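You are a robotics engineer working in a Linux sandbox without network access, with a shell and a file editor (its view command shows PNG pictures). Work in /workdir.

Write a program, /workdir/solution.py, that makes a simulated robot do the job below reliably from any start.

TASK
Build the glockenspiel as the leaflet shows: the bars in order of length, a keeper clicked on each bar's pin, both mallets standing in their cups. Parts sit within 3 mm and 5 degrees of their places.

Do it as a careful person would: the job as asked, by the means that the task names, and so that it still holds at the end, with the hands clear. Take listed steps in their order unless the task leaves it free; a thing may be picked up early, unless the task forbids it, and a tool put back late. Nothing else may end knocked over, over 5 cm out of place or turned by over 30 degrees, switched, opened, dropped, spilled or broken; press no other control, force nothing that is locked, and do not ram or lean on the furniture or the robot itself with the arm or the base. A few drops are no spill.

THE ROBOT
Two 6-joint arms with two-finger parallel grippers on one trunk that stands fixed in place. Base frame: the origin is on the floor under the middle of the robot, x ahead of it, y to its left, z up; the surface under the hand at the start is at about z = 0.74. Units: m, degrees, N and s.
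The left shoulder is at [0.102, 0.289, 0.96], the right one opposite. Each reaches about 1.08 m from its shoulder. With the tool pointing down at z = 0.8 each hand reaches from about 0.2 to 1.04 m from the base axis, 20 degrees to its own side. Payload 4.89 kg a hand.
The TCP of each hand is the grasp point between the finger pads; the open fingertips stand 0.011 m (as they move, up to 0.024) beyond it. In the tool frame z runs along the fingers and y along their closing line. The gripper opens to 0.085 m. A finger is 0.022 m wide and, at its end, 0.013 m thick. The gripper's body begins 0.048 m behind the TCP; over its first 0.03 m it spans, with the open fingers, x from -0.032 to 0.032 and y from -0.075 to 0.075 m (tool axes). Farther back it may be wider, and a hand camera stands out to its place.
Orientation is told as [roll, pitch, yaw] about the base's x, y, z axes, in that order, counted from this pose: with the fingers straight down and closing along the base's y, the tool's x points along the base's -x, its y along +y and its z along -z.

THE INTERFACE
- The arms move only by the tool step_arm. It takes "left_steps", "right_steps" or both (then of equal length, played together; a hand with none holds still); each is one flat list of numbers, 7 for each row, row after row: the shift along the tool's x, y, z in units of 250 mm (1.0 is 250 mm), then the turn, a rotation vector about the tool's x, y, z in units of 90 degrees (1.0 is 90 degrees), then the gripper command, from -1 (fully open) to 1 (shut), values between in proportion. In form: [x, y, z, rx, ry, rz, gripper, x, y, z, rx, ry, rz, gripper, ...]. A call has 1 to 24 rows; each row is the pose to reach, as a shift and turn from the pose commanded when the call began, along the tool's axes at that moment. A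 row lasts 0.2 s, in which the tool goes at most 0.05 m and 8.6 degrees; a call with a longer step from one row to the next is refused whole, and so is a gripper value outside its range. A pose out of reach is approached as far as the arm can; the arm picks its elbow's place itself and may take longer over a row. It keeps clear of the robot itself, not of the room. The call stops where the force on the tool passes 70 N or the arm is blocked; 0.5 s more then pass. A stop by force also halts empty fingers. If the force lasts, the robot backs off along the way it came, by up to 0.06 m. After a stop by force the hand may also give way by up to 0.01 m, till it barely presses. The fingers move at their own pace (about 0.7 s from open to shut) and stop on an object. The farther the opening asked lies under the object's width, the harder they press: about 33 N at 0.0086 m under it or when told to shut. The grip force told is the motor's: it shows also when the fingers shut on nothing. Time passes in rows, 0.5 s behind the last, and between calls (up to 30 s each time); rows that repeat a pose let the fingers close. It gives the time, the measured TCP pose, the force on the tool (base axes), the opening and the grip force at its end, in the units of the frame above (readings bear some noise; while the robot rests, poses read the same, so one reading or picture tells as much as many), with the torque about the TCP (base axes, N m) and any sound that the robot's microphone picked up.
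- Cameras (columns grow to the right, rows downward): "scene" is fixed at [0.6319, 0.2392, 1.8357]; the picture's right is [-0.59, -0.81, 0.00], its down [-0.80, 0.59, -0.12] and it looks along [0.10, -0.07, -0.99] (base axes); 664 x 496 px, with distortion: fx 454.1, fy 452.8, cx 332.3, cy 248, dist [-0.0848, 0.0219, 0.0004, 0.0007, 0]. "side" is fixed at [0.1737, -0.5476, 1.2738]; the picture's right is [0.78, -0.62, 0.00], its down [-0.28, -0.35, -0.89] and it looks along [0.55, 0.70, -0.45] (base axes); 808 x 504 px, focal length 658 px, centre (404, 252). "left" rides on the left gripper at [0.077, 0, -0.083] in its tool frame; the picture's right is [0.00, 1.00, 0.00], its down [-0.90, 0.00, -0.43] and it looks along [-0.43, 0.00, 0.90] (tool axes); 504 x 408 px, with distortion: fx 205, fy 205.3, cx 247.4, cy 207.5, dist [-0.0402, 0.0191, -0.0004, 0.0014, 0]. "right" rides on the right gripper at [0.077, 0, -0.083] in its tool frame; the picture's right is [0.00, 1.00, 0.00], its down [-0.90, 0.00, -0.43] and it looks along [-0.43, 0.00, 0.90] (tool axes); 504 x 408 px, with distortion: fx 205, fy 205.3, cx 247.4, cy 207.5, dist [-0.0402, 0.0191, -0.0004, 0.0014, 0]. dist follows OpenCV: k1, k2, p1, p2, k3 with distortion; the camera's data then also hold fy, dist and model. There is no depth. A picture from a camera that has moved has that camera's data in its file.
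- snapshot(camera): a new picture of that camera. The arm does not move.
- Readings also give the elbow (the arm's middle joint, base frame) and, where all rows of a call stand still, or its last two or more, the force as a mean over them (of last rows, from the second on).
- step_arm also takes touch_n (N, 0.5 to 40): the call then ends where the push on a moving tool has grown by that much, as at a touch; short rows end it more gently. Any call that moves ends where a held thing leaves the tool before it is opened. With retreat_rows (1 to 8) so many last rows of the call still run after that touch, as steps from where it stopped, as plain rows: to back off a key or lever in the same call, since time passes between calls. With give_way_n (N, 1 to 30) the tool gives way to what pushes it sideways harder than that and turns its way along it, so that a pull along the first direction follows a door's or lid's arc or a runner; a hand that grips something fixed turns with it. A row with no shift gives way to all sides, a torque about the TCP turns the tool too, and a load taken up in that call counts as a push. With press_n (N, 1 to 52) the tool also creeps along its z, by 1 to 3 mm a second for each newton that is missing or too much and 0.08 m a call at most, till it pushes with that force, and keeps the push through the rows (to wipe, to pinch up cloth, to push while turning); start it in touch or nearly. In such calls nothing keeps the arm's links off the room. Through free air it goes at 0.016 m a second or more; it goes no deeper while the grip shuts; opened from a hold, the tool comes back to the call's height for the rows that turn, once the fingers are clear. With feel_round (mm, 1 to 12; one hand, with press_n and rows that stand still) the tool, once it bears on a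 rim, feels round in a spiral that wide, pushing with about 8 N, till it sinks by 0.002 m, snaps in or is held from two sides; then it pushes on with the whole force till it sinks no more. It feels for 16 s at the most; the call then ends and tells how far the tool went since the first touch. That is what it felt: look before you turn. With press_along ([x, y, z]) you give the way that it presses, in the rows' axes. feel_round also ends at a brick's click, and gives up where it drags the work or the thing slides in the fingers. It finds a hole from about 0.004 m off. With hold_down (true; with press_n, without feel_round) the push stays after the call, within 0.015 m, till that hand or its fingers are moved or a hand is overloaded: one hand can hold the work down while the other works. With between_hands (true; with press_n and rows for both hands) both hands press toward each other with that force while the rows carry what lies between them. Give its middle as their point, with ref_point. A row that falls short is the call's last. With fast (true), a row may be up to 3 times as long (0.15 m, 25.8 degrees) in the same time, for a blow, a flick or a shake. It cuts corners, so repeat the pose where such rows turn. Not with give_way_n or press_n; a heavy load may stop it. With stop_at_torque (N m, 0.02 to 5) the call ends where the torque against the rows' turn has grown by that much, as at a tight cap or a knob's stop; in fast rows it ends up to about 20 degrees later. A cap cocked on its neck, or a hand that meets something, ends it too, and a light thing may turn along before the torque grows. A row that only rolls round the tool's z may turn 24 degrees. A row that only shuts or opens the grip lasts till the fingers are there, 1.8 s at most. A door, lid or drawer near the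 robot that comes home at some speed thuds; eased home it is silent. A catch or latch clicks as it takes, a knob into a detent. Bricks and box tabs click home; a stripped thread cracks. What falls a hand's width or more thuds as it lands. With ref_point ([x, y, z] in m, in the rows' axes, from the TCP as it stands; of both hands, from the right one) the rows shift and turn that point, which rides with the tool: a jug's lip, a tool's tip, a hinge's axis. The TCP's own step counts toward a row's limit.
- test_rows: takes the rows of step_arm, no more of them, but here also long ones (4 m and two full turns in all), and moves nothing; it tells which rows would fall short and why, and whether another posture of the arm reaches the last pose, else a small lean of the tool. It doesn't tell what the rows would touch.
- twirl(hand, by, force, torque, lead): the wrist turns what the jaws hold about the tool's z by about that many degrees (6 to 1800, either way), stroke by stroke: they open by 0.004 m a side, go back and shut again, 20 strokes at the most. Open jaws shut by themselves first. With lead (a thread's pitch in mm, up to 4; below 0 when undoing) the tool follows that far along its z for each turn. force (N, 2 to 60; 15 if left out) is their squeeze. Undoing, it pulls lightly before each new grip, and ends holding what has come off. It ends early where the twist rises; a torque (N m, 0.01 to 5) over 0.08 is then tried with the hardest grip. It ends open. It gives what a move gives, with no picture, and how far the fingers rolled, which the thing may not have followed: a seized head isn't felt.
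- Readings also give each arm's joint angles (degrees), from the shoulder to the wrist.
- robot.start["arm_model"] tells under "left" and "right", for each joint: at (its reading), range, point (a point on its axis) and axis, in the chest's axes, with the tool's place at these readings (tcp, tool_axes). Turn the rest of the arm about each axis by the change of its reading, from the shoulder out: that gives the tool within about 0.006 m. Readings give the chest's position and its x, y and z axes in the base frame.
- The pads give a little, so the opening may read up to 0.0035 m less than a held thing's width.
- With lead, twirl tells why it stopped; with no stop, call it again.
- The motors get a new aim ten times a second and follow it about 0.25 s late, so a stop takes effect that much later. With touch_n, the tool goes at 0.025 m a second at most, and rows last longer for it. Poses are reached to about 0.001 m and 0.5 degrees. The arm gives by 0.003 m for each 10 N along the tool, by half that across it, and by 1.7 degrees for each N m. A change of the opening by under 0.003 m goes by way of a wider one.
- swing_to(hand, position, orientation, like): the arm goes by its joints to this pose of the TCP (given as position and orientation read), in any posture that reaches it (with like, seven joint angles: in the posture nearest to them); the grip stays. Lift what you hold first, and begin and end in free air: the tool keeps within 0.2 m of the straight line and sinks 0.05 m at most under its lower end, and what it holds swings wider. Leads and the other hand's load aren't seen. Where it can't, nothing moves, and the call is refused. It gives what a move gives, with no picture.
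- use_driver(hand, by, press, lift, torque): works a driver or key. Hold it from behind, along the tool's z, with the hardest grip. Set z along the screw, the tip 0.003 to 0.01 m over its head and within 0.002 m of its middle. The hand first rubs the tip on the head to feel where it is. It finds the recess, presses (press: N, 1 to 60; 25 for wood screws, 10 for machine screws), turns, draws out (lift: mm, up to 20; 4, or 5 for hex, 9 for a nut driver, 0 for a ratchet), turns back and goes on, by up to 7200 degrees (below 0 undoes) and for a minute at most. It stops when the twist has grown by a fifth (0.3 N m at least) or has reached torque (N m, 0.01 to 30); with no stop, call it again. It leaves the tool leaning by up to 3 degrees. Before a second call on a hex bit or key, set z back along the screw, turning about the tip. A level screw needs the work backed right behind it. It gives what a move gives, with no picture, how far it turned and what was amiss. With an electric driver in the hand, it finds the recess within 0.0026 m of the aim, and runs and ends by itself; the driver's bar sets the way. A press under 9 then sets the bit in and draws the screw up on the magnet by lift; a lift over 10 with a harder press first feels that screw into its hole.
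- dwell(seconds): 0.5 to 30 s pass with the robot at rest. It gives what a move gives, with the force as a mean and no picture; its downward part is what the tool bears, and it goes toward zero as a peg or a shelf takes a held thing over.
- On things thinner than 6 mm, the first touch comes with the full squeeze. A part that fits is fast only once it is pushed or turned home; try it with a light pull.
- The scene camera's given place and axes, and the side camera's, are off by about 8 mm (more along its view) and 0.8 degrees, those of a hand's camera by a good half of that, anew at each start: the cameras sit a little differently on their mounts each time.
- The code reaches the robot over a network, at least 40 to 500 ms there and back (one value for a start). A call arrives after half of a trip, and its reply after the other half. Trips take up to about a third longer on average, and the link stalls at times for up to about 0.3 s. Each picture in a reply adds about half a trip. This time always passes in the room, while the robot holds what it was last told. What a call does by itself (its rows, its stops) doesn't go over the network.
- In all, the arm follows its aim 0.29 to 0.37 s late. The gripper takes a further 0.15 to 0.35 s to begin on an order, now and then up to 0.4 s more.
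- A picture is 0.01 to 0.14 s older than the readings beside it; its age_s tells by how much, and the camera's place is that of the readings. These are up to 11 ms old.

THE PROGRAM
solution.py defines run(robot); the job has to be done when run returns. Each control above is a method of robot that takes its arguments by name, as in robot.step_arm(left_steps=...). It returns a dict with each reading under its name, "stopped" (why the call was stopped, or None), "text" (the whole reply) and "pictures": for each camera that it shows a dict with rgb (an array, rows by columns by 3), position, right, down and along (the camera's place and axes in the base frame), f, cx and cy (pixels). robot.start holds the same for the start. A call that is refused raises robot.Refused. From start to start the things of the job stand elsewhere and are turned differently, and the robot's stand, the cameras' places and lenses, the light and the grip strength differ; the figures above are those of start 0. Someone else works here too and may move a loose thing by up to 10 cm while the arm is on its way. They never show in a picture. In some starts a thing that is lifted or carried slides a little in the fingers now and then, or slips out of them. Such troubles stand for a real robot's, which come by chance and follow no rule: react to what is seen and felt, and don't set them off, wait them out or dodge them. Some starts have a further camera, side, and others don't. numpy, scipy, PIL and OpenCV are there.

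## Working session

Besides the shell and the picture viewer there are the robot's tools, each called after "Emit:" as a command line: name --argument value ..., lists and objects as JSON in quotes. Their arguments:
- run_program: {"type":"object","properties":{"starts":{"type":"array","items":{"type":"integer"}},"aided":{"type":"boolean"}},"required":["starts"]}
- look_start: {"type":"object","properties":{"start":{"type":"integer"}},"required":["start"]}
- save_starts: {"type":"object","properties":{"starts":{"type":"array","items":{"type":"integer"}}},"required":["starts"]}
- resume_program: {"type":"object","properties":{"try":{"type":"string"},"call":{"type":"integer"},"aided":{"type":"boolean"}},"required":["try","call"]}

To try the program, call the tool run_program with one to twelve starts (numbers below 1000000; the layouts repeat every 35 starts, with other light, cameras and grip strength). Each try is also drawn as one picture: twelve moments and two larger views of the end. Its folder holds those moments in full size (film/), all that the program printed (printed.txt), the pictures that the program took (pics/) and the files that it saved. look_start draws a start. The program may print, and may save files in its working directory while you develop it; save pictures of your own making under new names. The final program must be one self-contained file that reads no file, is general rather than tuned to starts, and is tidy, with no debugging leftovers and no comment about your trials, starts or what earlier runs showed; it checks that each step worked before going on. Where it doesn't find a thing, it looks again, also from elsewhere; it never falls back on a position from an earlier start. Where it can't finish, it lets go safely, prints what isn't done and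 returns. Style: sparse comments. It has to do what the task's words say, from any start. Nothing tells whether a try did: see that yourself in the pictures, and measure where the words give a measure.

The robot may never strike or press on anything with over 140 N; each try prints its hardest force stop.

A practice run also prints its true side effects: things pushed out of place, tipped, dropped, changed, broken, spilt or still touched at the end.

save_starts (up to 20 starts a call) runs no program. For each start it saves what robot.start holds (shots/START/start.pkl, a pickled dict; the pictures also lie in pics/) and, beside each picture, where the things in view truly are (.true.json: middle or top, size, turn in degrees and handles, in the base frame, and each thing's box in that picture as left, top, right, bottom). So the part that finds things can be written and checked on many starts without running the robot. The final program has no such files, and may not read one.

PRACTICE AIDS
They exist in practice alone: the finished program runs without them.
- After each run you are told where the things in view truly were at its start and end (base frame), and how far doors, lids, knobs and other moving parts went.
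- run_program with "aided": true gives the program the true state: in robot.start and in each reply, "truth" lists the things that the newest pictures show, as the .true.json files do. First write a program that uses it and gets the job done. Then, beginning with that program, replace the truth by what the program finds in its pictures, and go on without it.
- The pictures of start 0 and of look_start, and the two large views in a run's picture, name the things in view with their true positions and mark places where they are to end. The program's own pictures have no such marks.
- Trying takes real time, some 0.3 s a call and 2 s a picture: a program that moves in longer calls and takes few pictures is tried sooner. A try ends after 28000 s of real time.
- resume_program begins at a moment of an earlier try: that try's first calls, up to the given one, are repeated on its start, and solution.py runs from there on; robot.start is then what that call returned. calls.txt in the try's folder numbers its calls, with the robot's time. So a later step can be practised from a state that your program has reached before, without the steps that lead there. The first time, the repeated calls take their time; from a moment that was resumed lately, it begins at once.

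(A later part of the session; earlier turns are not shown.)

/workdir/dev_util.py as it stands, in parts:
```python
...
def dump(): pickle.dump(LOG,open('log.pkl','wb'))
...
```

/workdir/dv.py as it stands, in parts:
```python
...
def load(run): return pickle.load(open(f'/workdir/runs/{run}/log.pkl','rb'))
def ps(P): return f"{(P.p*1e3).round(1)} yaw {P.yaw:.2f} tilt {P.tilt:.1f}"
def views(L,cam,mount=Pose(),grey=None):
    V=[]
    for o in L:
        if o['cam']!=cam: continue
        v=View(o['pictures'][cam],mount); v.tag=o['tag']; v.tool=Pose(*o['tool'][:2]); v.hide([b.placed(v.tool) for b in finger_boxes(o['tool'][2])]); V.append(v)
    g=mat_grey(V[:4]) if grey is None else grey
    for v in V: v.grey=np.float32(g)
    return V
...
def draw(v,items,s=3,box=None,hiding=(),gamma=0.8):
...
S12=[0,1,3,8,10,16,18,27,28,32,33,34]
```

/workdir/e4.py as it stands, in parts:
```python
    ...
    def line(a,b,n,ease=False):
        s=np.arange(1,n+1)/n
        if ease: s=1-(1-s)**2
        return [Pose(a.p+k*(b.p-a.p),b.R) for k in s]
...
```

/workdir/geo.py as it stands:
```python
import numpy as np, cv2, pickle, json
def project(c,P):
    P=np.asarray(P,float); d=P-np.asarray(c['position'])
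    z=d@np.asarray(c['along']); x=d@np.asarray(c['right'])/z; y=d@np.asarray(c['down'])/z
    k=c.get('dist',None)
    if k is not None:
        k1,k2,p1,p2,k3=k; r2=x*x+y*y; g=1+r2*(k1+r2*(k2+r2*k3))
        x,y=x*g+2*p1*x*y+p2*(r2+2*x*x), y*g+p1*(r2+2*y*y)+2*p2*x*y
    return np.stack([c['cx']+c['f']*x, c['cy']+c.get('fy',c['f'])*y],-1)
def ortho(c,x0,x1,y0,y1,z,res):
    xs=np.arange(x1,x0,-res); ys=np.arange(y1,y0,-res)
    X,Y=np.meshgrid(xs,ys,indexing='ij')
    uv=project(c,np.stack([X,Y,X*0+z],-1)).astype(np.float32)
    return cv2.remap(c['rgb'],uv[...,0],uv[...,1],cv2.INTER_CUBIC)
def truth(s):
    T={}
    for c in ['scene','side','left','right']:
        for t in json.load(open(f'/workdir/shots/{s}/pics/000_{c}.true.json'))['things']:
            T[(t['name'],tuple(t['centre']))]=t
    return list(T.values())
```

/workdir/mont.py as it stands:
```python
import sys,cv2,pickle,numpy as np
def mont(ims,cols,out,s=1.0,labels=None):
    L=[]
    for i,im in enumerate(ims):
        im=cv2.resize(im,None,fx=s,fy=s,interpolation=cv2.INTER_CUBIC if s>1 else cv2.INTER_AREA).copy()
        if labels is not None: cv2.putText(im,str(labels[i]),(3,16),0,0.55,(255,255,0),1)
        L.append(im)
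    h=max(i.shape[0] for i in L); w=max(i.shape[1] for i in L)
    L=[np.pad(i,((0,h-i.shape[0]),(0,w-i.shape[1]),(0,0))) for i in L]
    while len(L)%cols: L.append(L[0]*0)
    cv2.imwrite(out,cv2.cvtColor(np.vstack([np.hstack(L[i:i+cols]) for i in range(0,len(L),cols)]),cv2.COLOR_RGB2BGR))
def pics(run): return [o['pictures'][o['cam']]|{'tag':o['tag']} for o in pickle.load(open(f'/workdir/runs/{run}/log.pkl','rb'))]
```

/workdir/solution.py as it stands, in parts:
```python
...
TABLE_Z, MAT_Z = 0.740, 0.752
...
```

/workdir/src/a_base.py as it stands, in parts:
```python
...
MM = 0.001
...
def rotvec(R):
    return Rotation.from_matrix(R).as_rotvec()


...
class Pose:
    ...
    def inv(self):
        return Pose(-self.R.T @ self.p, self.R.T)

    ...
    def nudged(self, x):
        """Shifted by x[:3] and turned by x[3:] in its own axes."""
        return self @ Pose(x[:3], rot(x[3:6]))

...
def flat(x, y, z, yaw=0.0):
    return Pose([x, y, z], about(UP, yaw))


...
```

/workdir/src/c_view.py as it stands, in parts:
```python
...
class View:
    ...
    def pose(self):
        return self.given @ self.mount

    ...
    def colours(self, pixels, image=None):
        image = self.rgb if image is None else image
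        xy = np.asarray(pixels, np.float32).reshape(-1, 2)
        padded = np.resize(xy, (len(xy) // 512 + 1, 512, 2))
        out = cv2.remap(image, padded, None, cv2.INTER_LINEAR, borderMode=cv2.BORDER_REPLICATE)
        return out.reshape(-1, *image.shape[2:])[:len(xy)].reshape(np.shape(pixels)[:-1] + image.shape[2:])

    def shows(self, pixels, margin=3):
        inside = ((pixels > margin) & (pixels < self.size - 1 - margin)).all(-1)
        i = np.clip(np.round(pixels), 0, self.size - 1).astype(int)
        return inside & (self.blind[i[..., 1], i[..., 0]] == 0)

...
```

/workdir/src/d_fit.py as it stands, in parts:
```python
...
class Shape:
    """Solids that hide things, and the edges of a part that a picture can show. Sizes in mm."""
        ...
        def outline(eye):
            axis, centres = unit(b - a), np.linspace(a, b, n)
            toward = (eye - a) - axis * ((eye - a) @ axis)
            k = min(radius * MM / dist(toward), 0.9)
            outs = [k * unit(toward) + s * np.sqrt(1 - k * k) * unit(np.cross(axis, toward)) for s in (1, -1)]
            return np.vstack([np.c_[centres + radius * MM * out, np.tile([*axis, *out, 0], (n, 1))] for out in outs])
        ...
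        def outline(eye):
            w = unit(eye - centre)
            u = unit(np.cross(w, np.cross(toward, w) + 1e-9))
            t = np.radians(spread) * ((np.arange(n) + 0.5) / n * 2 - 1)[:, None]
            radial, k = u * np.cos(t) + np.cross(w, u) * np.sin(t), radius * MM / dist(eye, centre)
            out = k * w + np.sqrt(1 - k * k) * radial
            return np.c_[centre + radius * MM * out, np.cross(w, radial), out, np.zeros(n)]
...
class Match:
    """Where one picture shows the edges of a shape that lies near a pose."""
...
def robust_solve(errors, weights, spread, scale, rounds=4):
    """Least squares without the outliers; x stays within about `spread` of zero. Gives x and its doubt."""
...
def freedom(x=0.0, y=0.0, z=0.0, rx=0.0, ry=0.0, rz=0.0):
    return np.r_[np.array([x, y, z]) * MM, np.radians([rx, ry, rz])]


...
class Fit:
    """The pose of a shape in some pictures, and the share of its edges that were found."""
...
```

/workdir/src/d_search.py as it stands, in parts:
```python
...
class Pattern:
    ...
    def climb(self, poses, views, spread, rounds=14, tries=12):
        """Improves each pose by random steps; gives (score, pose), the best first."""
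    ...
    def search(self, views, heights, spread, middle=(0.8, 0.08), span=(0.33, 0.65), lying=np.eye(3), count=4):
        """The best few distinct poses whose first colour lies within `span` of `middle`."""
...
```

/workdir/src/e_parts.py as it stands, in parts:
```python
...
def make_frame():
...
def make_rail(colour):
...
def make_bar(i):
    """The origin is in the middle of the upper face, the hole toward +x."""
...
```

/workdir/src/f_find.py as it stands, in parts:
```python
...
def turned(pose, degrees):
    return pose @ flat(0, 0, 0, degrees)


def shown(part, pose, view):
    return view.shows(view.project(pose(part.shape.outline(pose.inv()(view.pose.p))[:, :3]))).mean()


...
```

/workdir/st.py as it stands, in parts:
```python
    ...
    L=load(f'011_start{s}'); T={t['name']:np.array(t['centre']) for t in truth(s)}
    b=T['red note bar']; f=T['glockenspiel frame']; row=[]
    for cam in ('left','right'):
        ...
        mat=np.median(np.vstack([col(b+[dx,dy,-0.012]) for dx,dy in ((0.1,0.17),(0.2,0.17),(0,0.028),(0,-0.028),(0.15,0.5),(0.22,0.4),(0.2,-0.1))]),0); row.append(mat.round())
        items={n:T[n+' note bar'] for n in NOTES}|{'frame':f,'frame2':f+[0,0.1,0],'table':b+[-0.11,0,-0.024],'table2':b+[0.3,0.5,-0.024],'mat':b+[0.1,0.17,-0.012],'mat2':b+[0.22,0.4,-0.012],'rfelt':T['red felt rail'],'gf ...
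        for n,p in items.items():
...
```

```bash
cd /workdir; cat > t3.py <<'E'
from dv import *
L=load('011_start0'); V=views(L,'left'); ims=[]
for part in [make_frame(),make_bar(1)]:
    score, rough = part.pattern.search(V[:4], (part.height, part.height), SLIDE)[0]
    print(score,ps(rough))
    for i,v in enumerate(V):
        P=part.pattern.climb([rough] * 4, [v], SLIDE, 8)[0][1]
        F=[Fit(part.shape, turned(P, t), [v], freedom(8, 8, 12, rz=4)) for t in part.turns]
        print(i,'%.2f'%shown(part,rough,v),ps(P),[(round(f.share,2),f.count) for f in F])
        if part.name=='frame': ims.append(draw(v,[(part.shape,max(F,key=lambda f:f.share).pose)],2)[:640])
mont([ims[0],ims[3],ims[4],ims[6]],2,'my/a.png',0.9)
E
python3 t3.py
```

```text
0.9221861 [655.2 289.3 752. ] yaw -0.82 tilt 0.0
0 0.64 [656.6 288.4 752. ] yaw -0.34 tilt 0.0 [(0.87, 191), (0.53, 311)]
1 0.00 [671.5 292.  752. ] yaw 0.40 tilt 0.0 [(0.58, 24), (0.43, 38)]
2 0.04 [678.  283.5 752. ] yaw -6.23 tilt 0.0 [(0.48, 22), (0.39, 17)]
3 1.00 [651.8 289.8 752. ] yaw 0.08 tilt 0.0 [(0.69, 312), (0.45, 291)]
4 0.49 [651.1 303.2 752. ] yaw -0.53 tilt 0.0 [(0.62, 199), (0.79, 147)]
5 0.89 [659.1 289.2 752. ] yaw 0.47 tilt 0.0 [(0.35, 287), (0.24, 238)]
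6 0.64 [658.4 293.8 752. ] yaw -0.08 tilt 0.0 [(0.58, 256), (0.64, 222)]
0.95901537 [659.1  29.3 767. ] yaw 179.25 tilt 0.0
0 0.00 [659.1  29.3 767. ] yaw 179.25 tilt 0.0 [(0.0, 0), (0.0, 0)]
1 0.00 [659.1  29.3 767. ] yaw 179.25 tilt 0.0 [(0.0, 0), (0.0, 0)]
2 0.23 [660.4  29.4 767. ] yaw 179.91 tilt 0.0 [(0.79, 11), (0.88, 21)]
3 1.00 [659.1  29.3 767. ] yaw 179.25 tilt 0.0 [(0.69, 58), (0.95, 58)]
4 0.00 [659.1  29.3 767. ] yaw 179.25 tilt 0.0 [(0.0, 0), (0.0, 0)]
5 0.93 [661.1  29.8 767. ] yaw -179.19 tilt 0.0 [(0.73, 72), (0.83, 73)]
6 0.00 [688.2  63.4 767. ] yaw 177.66 tilt 0.0 [(0.0, 9), (0.0, 9)]
```

View /workdir/my/a.png

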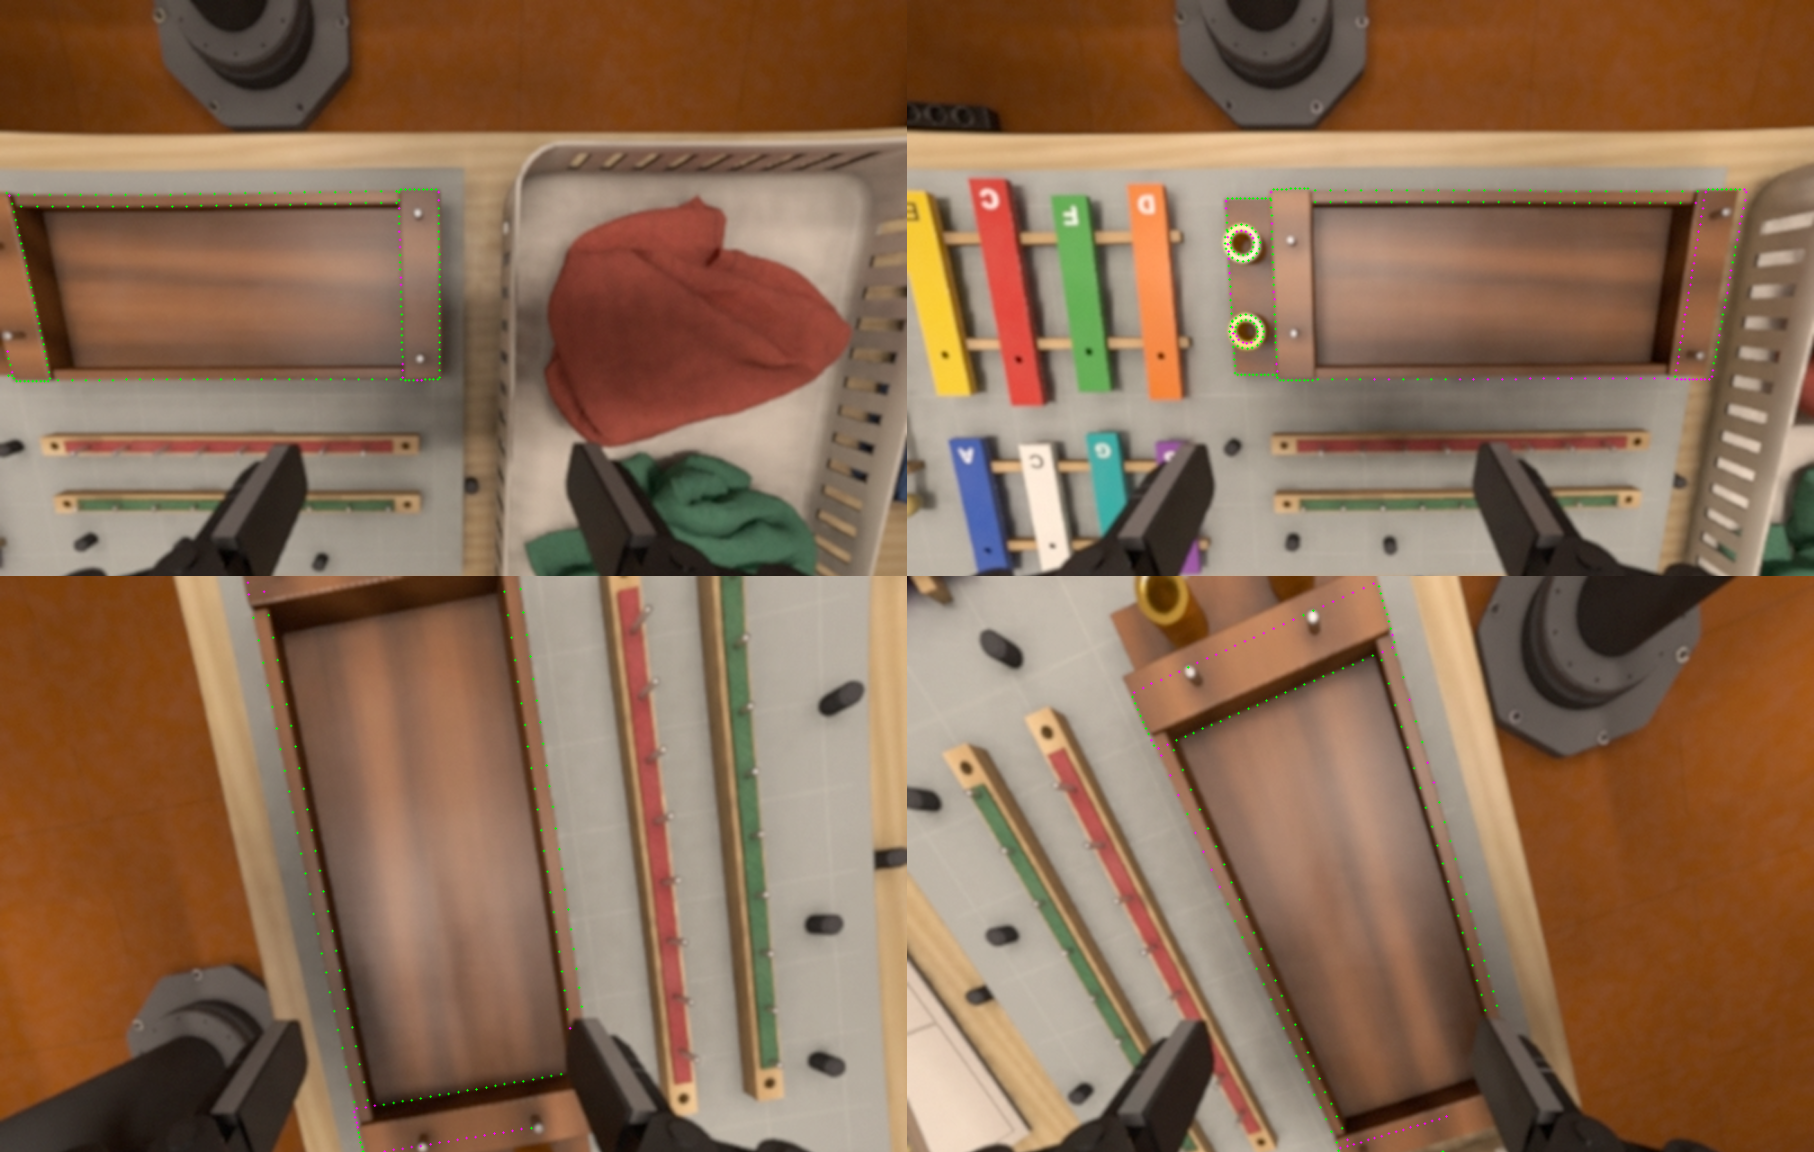

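```bash
cd /workdir; cat > src/f_find.py <<'E'
# ---------------------------------------------------------------- finding things

SLIDE = freedom(x=10, y=10, rz=6)


def turned(pose, degrees):
    return pose @ flat(0, 0, 0, degrees)


def shown(shape, pose, view):
    """The share of a shape's outline that lies in the picture."""
    return view.shows(view.project(pose(shape.outline(pose.inv()(view.pose.p))[:, :3]))).mean()


def calibrate(views, landmarks):
    """Sets the views' mount so that parts lying on the mat look right in all of them; False if that fails."""
    shapes, poses, pairs = [], [], []
    for part, rough in landmarks:
        starts = [(v, part.pattern.climb([rough] * 4, [v], SLIDE, 8)[0][1])
                  for v in views if shown(part.shape, rough, v) > 0.6]
        options = [[(v, Fit(part.shape, turned(pose, turn), [v], freedom(8, 8, 12, 1, 1, 4))) for v, pose in starts]
                   for turn in part.turns]
        fits = [(v, f) for v, f in max(options, key=lambda o: sum(f.share for _, f in o)) if f.share > 0.65]
        if fits:
            pairs += [(len(poses), Match(v, part.shape, f.pose, 1.5)) for v, f in fits]
            shapes.append(part.shape)
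            poses.append(flat(*fits[0][1].pose.p[:2], part.height, fits[0][1].pose.yaw))
    if not pairs:
        return False
    mount, spread = views[0].mount, np.r_[freedom(10, 10, 10, 1, 1, 1), np.tile(SLIDE, len(poses))]

    def errors(x):
        camera, moved = mount.nudged(x), [pose.nudged(step) for pose, step in zip(poses, x[6:].reshape(-1, 6))]
        return np.concatenate([m.errors(moved[k], camera) for k, m in pairs])

    for scale, reach in ((8, 0), (2, 0), (0.7, 0), (1.5, 5), (0.8, 3), (0.4, 2), (0.3, 1.5)):
        if reach:
            pairs = [(k, Match(v, shapes[k], pose, reach)) for k, pose in enumerate(poses) for v in views
                     if shown(shapes[k], pose, v) > 0.3]
        weights = np.concatenate([m.weight for _, m in pairs])
        x, doubt = robust_solve(errors, weights, spread, scale)
        misfit = np.median(np.abs(errors(x))[weights > 0.3])
        mount, poses = mount.nudged(x), [pose.nudged(step) for pose, step in zip(poses, x[6:].reshape(-1, 6))]
        for view in views:
            view.mount = mount
    calibrate.info = (len(pairs), misfit, doubt[:6], list(zip(shapes, poses)))
    return misfit < 0.4 and doubt[:3].max() < 0.7 * MM


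E
cat > t2.py <<'E'
from dv import *
from geo import truth
M={}
for s in S12:
    L=load(f'011_start{s}'); row={}
    for cam in ('right','left'):
        t0=time.time(); V=views(L,cam); parts=[make_frame()]+[make_bar(i) for i in range(7)]
        lm=[(p,P) for p in parts for sc,P in p.pattern.search(V[:4],(p.height,p.height),SLIDE)[:1] if sc>0.7]
        m=calibrate(V,lm); n,mis,d,seen=calibrate.info; M[s,cam]=(V[0].mount.p,V[0].mount.R,V[0].grey)
        print(s,cam[0],m,n,'%.2f'%mis,(V[0].mount.p*1e3).round(1),np.degrees(rotvec(V[0].mount.R)).round(2),(d[:3]*1e3).round(2),'%.1fs'%(time.time()-t0))
        row[cam]={p.name:P for p in parts for sh,P in seen if sh is p.shape}
    print('    L-R',np.round([(row['left'][k].p-row['right'][k].p)[:2]*1e3 for k in row['left'] if k in row['right']],1).tolist(), ps(row['left']['frame']))
pickle.dump(M,open('my/M12.pkl','wb'))
E
python3 t2.py
```

```text
0 r True 40 0.16 [ 0.1  2.1 -4.7] [-0.1   0.12 -0.42] [0.14 0.2  0.14] 11.5s
0 l True 17 0.22 [ 2.6 -0.5 -1.4] [-0.35  0.42  0.27] [0.18 0.28 0.11] 4.1s
    L-R [[-0.3, 0.1], [-0.0, -0.3], [-0.3, 0.2], [0.1, 0.1], [-0.2, 0.3], [-0.4, 0.0]] [656.  289.7 752. ] yaw -0.03 tilt 0.0
1 r True 39 0.13 [ 0.2 -2.3  6.9] [-0.26 -0.29  0.33] [0.15 0.17 0.1 ] 6.1s
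1 l True 11 0.17 [ 2.6 -0.6 -0.8] [ 0.2  -0.05 -0.11] [0.26 0.31 0.12] 3.3s
    L-R [[-0.1, -0.0], [-0.2, 0.4], [-0.5, 0.2]] [655.3 188.8 752. ] yaw -0.01 tilt 0.0
3 r True 38 0.14 [ 2.7 -1.2 -5.1] [ 0.3  -0.02  0.  ] [0.15 0.18 0.14] 5.9s
3 l True 19 0.20 [-3.1  0.9 -8.1] [0.03 0.06 0.2 ] [0.15 0.25 0.1 ] 4.9s
    L-R [[0.3, 0.1], [0.4, -0.3], [0.6, 0.1], [0.6, -0.0], [0.6, 0.5], [0.4, 0.3], [0.6, 0.2]] [643.6 341.1 752. ] yaw 0.32 tilt 0.0
8 r True 44 0.13 [ 0.1  1.7 -4.9] [ 0.06 -0.22 -0.42] [0.14 0.19 0.13] 5.9s
8 l True 17 0.20 [ 5.9  0.7 -1.4] [-0.46  0.11 -0.23] [0.16 0.24 0.1 ] 5.6s
    L-R [[-0.4, 0.4], [0.2, 0.2], [0.1, 0.4], [0.1, 0.3], [0.2, 0.4], [0.0, 0.3]] [706.6 290.2 752. ] yaw 0.00 tilt 0.0
10 r True 39 0.13 [-3.4  0.9  3.1] [0.04 0.23 0.03] [0.15 0.18 0.1 ] 6.9s
10 l True 9 0.28 [ 6.3  0.9 -1. ] [-0.33  0.01  1.93] [0.34 0.41 0.16] 4.5s
    L-R [[-3.0, 6.1], [-2.9, 8.7]] [660.7 196.1 752. ] yaw -1.57 tilt 0.0
16 r True 34 0.16 [-0.7 -3.5 -5.6] [-0.34  0.33  0.22] [0.18 0.21 0.12] 6.2s
16 l True 13 0.25 [-10.6   0.9  -3.3] [-0.07  1.42  0.02] [0.46 0.38 0.21] 3.7s
    L-R [[-1.4, 1.3], [-7.1, 2.1], [-2.2, 1.2]] [657.8 210.  752. ] yaw 3.54 tilt 0.0
18 r True 39 0.14 [-0.1  1.6 -1.2] [-0.07  0.17  0.31] [0.14 0.19 0.12] 7.7s
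18 l False 10 0.09 [-1.1  1.   8.5] [-0.49  0.74 -0.4 ] [3.01 1.6  1.96] 4.7sTraceback (most recent call last):
  File "/workdir/t2.py", line 12, in <module>
    print('    L-R',np.round([(row['left'][k].p-row['right'][k].p)[:2]*1e3 for k in row['left'] if k in row['right']],1).tolist(), ps(row['left']['frame']))
                                                                                                                                      ~~~~~~~~~~~^^^^^^^^^
KeyError: 'frame'
```

```bash
cd /workdir; cat > t3.py <<'E'
from dv import *
from geo import truth
M={}
for s in S12:
    L=load(f'011_start{s}'); T={t['name']:np.array(t['centre']) for t in truth(s)}
    for cam in ('right','left'):
        V=views(L,cam); parts=[make_bar(i) for i in range(7)]
        lm=[(p,flat(*T[p.name.replace(' bar',' note bar')][:2],p.height)) for p in parts]
        ok=calibrate(V,lm)
        if cam=='left':
            fr=make_frame(); t=[t for t in truth(s) if 'frame' in t['name']][0]; F=flat(*t['centre'][:2],MAT_Z,t['yaw']+90)@Pose([0,0.019,0])
            pairs=[]; mount=V[0].mount; shapes=[fr.shape]+[p.shape for p,_ in lm]; poses=[F]+[P for _,P in lm]
            for n,c in (('red felt rail','red'),('green felt rail','green')):
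                t=[t for t in truth(s) if t['name']==n][0]; shapes.append(make_rail(c).shape); poses.append(flat(*t['centre'][:2],MAT_Z,t['yaw']+90))
            for scale,reach in ((3,8),(3,8),(2,6),(1.5, 5), (0.8, 3), (0.4, 2), (0.3, 1.5)):
                pairs = [(k, Match(v, shapes[k], pose, reach)) for k, pose in enumerate(poses) for v in V if shown(shapes[k], pose, v) > 0.3]
                def errors(x):
                    camera, moved = mount.nudged(x), [pose.nudged(step) for pose, step in zip(poses, x[6:].reshape(-1, 6))]
                    return np.concatenate([m.errors(moved[k], camera) for k, m in pairs])
                w=np.concatenate([m.weight for _, m in pairs])
                x,d=robust_solve(errors,w,np.r_[freedom(10, 10, 10, 1, 1, 1), np.tile(SLIDE*(0.01 if reach>4 else 1), len(poses))],scale); mis=np.median(np.abs(errors(x))[w>0.3])
                mount, poses = mount.nudged(x), [pose.nudged(step) for pose, step in zip(poses, x[6:].reshape(-1, 6))]
                for v in V: v.mount=mount
            print(s,'%.2f'%mis,(mount.p*1e3).round(1),np.degrees(rotvec(mount.R)).round(2),ps(poses[0]))
        M[s,cam]=(V[0].mount.p,V[0].mount.R,V[0].grey)
pickle.dump(M,open('my/M12.pkl','wb'))
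E
python3 t3.py; cat >> dv.py <<'E'
def cviews(s,cam):
    p,R,g=pickle.load(open('/workdir/my/M12.pkl','rb'))[s,cam]; return views(load(f'011_start{s}'),cam,Pose(p,R),g)
E
python3 - <<'E'
from dv import *
ims=[]
for s in S12:
    V=cviews(s,'left'); ims.append(np.uint8(V[2].rgb[60:])) 
mont(ims,4,'my/a.png',0.95,S12)
E
```

```text
0 0.27 [ 2.6 -0.6 -1.3] [-0.37  0.44  0.27] [656.  289.7 752. ] yaw -0.03 tilt 0.0
1 0.19 [ 2.8 -0.4 -0.7] [ 0.23 -0.09 -0.11] [655.3 188.8 752. ] yaw -0.02 tilt 0.0
3 0.22 [-2.8  1.5 -7.8] [ 0.13 -0.02  0.26] [643.7 341.  752. ] yaw 0.25 tilt 0.0
8 0.23 [ 6.2  1.2 -1.2] [-0.38  0.01 -0.19] [706.7 290.2 752. ] yaw -0.04 tilt 0.0
10 0.78 [-1.7 52.7 11.3] [ 0.8  -2.73 15.6 ] [655.2 189.8 752. ] yaw 0.35 tilt 0.0
16 0.21 [-5.4  5.1  8.2] [ 0.26 -0.35  0.29] [665.4 210.3 752. ] yaw 2.46 tilt 0.0
18 0.21 [-0.6  1.6 10.7] [-0.47  0.45 -0.35] [642.7 267.2 752. ] yaw 0.48 tilt 0.0
27 0.22 [ -0.3   8.2 -12.2] [-0.22 -0.28  0.27] [654.  288.8 752. ] yaw 0.01 tilt 0.0
28 0.19 [ 2.1 -0.2  1.9] [-0.03 -0.    0.22] [641.4 263.1 752. ] yaw -4.80 tilt 0.0
32 0.18 [ 2.5 -0.3 -9.3] [ 0.22 -0.07 -0.36] [655.1 191.3 752. ] yaw -0.02 tilt 0.0
33 0.22 [ 1.4 -0.7  0. ] [ 0.14 -0.28 -0.09] [705.7 338.6 752. ] yaw 0.02 tilt 0.0
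34 0.22 [ 1.5 -3.8  3. ] [ 0.05 -0.18 -0.54] [704.4 388.6 752. ] yaw -0.02 tilt 0.0
```

View /workdir/my/a.png

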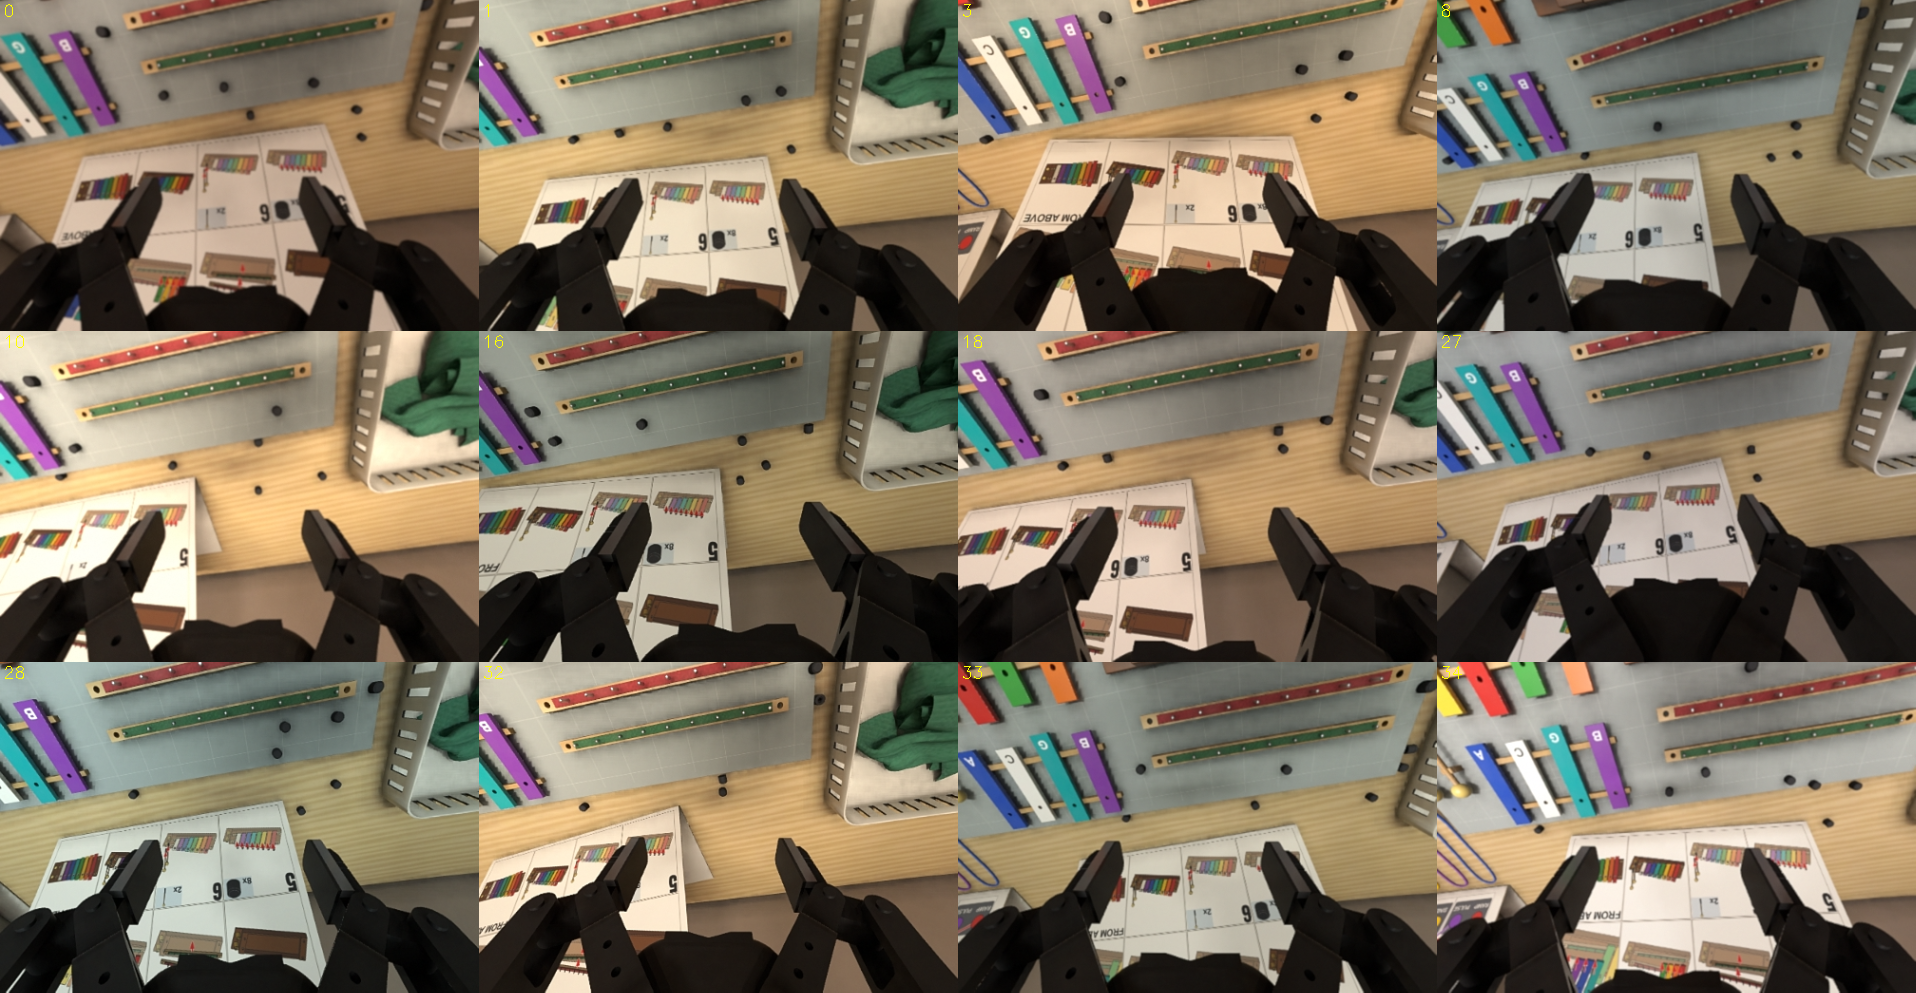

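```bash
cd /workdir; cat > t4.py <<'E'
from dv import *
def comp(V,z,x0,x1,y0,y1,res,mode='mean'):
    X,Y=np.meshgrid(np.arange(x0,x1,res),np.arange(y0,y1,res),indexing='ij'); P=np.stack([X,Y,X*0+z],-1); acc=0;W=0
    for v in V:
        u=v.project(P); w=v.shows(u)*(0.3/np.linalg.norm(P-v.pose.p,axis=-1))**(12 if mode=='near' else 0); acc=acc+w[...,None]*v.colours(u)/v.grey*150; W=W+w
    im=np.clip(acc/(W[...,None]+1e-9),0,255).astype(np.uint8)
    for x in np.arange(0.5,1.2,0.05):
        i=int(round((x-x0)/res))
        if 0<=i<im.shape[0]: im[i,::4]=(0,0,255); cv2.putText(im,'%.2f'%x,(0,i),0,0.35,(0,0,255))
    for y in np.arange(-0.6,0.9,0.05):
        i=int(round((y-y0)/res))
        if 0<=i<im.shape[1]: im[::4,i]=(0,0,255); cv2.putText(im,'%.2f'%y,(i,10),0,0.35,(0,0,255))
    return im
if __name__=='__main__':
    V=cviews(1,'left'); R=cviews(1,'right')
    a=comp(V[:4]+R[:4],0.752,0.52,1.15,-0.47,0.8,0.001,'near')
    b=[comp([V[0],V[1],V[2],V[3]],z,0.52,1.05,0.36,0.8,0.001) for z in (0.78,0.795,0.81)]
    cv2.imwrite('my/a.png',np.vstack([np.pad(a,((0,0),(0,np.hstack(b).shape[1]-a.shape[1]),(0,0))),np.hstack(b)])[...,::-1])
E
python3 t4.py
```

```text
(no output)
```

View /workdir/my/a.png

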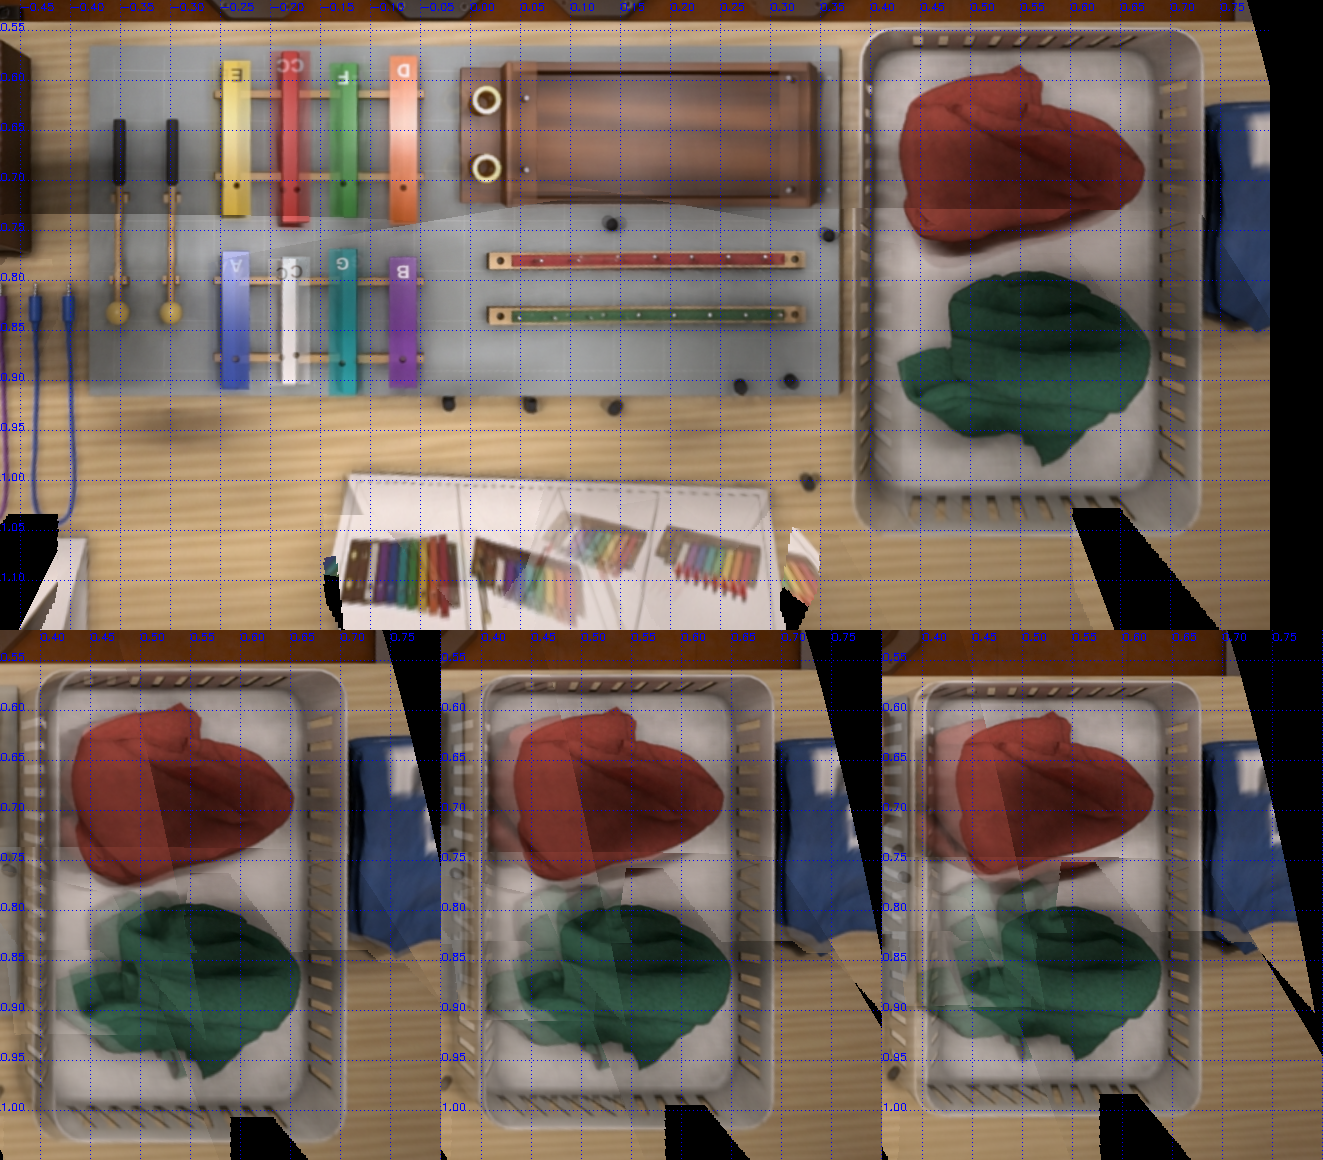

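```bash
cd /workdir; cat > t5.py <<'E'
from dv import *
def pfit(make,q,pose,V,sq,spread=SLIDE,reaches=(8,6,4,3,2,1.5)):
    q=np.array(q,float)
    for reach in reaches:
        M=[Match(v,make(q),pose,reach) for v in V]
        def errors(x):
            sh=make(q+x[6:]*1e3); P=pose.nudged(x); out=[]
            for m in M:
                m.points=sh.outline(P.inv()(m.view.pose.p))[m.index,:3]; out.append(m.errors(P))
            return np.concatenate(out)
        w=np.concatenate([m.weight for m in M]); x,d=robust_solve(errors,w,np.r_[spread,np.array(sq)*1e-3],0.35*reach); e=errors(x); q=q+x[6:]*1e3; pose=pose.nudged(x)
    return q,pose,(w*(abs(e)<0.7)).mean()
def rect(a,b,z,c,n=20):
    s=Shape()
    for k in (1,-1): s.line([k*a,-b+c,z],[k*a,b-c,z],[k,0,0],n=n).line([-a+c,k*b,z],[a-c,k*b,z],[0,k,0],n=n)
    return s
def card(q):
    w,lean,l=q; up=np.array([np.sin(np.radians(lean)),0,np.cos(np.radians(lean))]); s=Shape().line([0,-w,0],[0,w,0],[-1,0,0],n=26)
    for k in (1,-1): s.line([0,k*w,0],np.array([0,k*w,0])+up*l,[0,k,0],n=26)
    return s
if __name__=='__main__':
    V=cviews(1,'left'); R=cviews(1,'right'); ims=[]
    mk=lambda q:rect(q[0],q[1],0,5)
    q,P,s=pfit(mk,[175,376],flat(0.74,-0.005,MAT_Z),V[:4]+R[:4],[5,5]); print(q,ps(P),s)
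    mk=lambda q:rect(*q,35)
    for z in (60,75,90):
        k=(1-(z-70)/290); q,P,s=pfit(mk,[216*k,137*k,z],flat(0.79,0.527-(z-70)*0.0003,TABLE_Z),V,[8,8,8]); print(q,ps(P),s)
        if z==75: ims+=[draw(V[i],[(mk(q),P)],2) for i in (1,2)]
    for lean in (15,25,35):
        q,P,s=pfit(card,[215,lean,200],flat(1.015,0.088,TABLE_Z,-2.2),V[1:4]+R[:3],[8,8,0],reaches=(12,10,8,6,4,3,2,1.5)); print(q,ps(P),s)
        if lean==25: ims+=[draw(v,[(card(q),P)],2) for v in (V[2],R[1])]
    mont(ims,2,'my/a.png',0.75)
E
python3 t5.py
```

```text
[175.0469 374.9663] [740.2  -6.3 752. ] yaw -0.00 tilt 0.0 0.9717113751232778
[222.5817 142.2822  61.2379] [791.6 531.1 740. ] yaw 0.02 tilt 0.0 0.5698100264222896
[214.3965 136.954   74.3031] [788.5 525.8 740. ] yaw -0.02 tilt 0.0 0.6804067409124707
[196.536  127.1339  94.2557] [789.1 518.8 740. ] yaw 0.03 tilt 0.0 0.47465617754496736
[210.6462  24.5171 200.    ] [1009.6   87.7  740. ] yaw -2.11 tilt 0.0 0.8279732325548032
[210.6496  24.5114 200.    ] [1009.6   87.8  740. ] yaw -2.11 tilt 0.0 0.8278903776438289
[210.6505  24.5076 200.    ] [1009.6   87.7  740. ] yaw -2.11 tilt 0.0 0.8279318408917095
```

View /workdir/my/a.png

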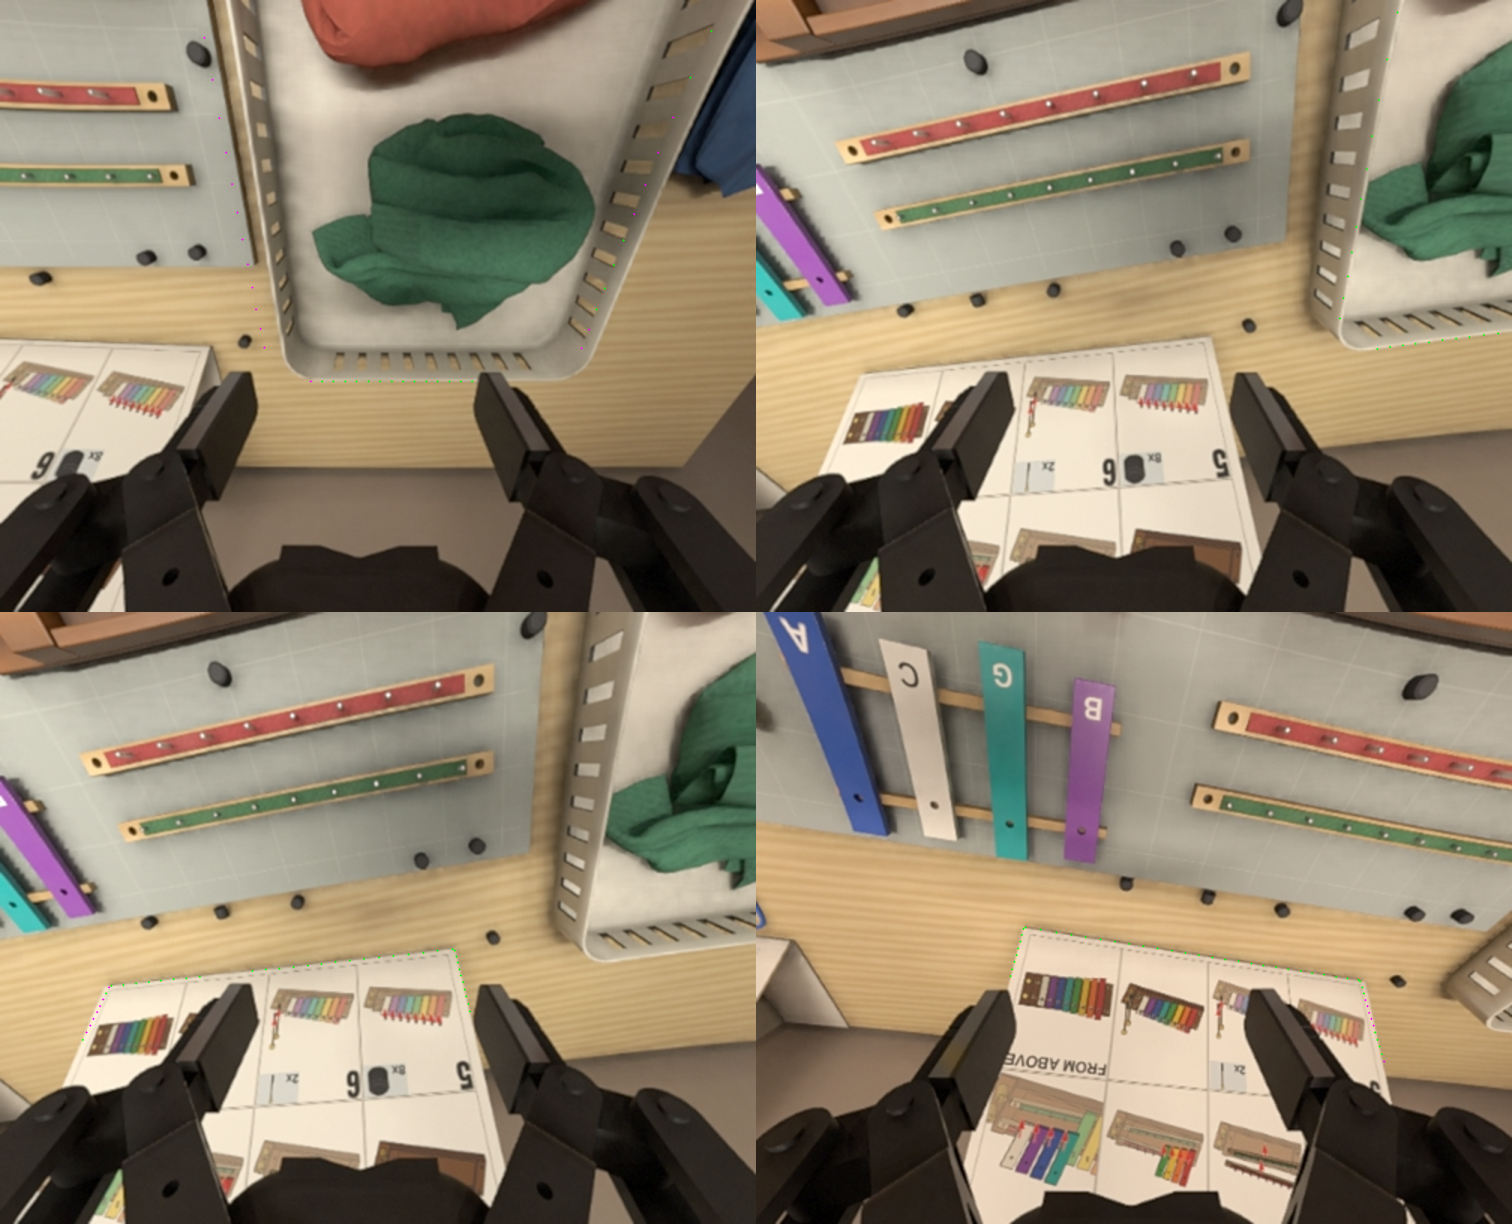

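```bash
cd /workdir; cat > t6.py <<'E'
from t5 import *
V=cviews(1,'left')
mk=lambda q:rect(*q,35,26)
for z,a,b,y in ((100,197,123,.525),(95,200,126,.525),(105,192,120,.524)):
    q,P,s=pfit(mk,[a,b,z],flat(0.785,y,TABLE_Z),V,[8,8,8],reaches=(10,8,6,4,3,2,1.5)); print(q,ps(P),s)
    if z==100: ims=[draw(V[i],[(mk(q),P)],2) for i in (0,1,2,3)]
mont([i[:640] for i in ims],2,'my/a.png',0.75)
E
python3 t6.py
```

```text
[202.2285 125.9531  93.5565] [783.9 531.5 740. ] yaw 0.11 tilt 0.0 0.6479504332066648
[200.9712 126.6441  95.5081] [783.4 529.2 740. ] yaw 0.21 tilt 0.0 0.6120006247901479
[196.9054 124.166   93.693 ] [788.9 533.5 740. ] yaw 0.38 tilt 0.0 0.5605838516894874
```

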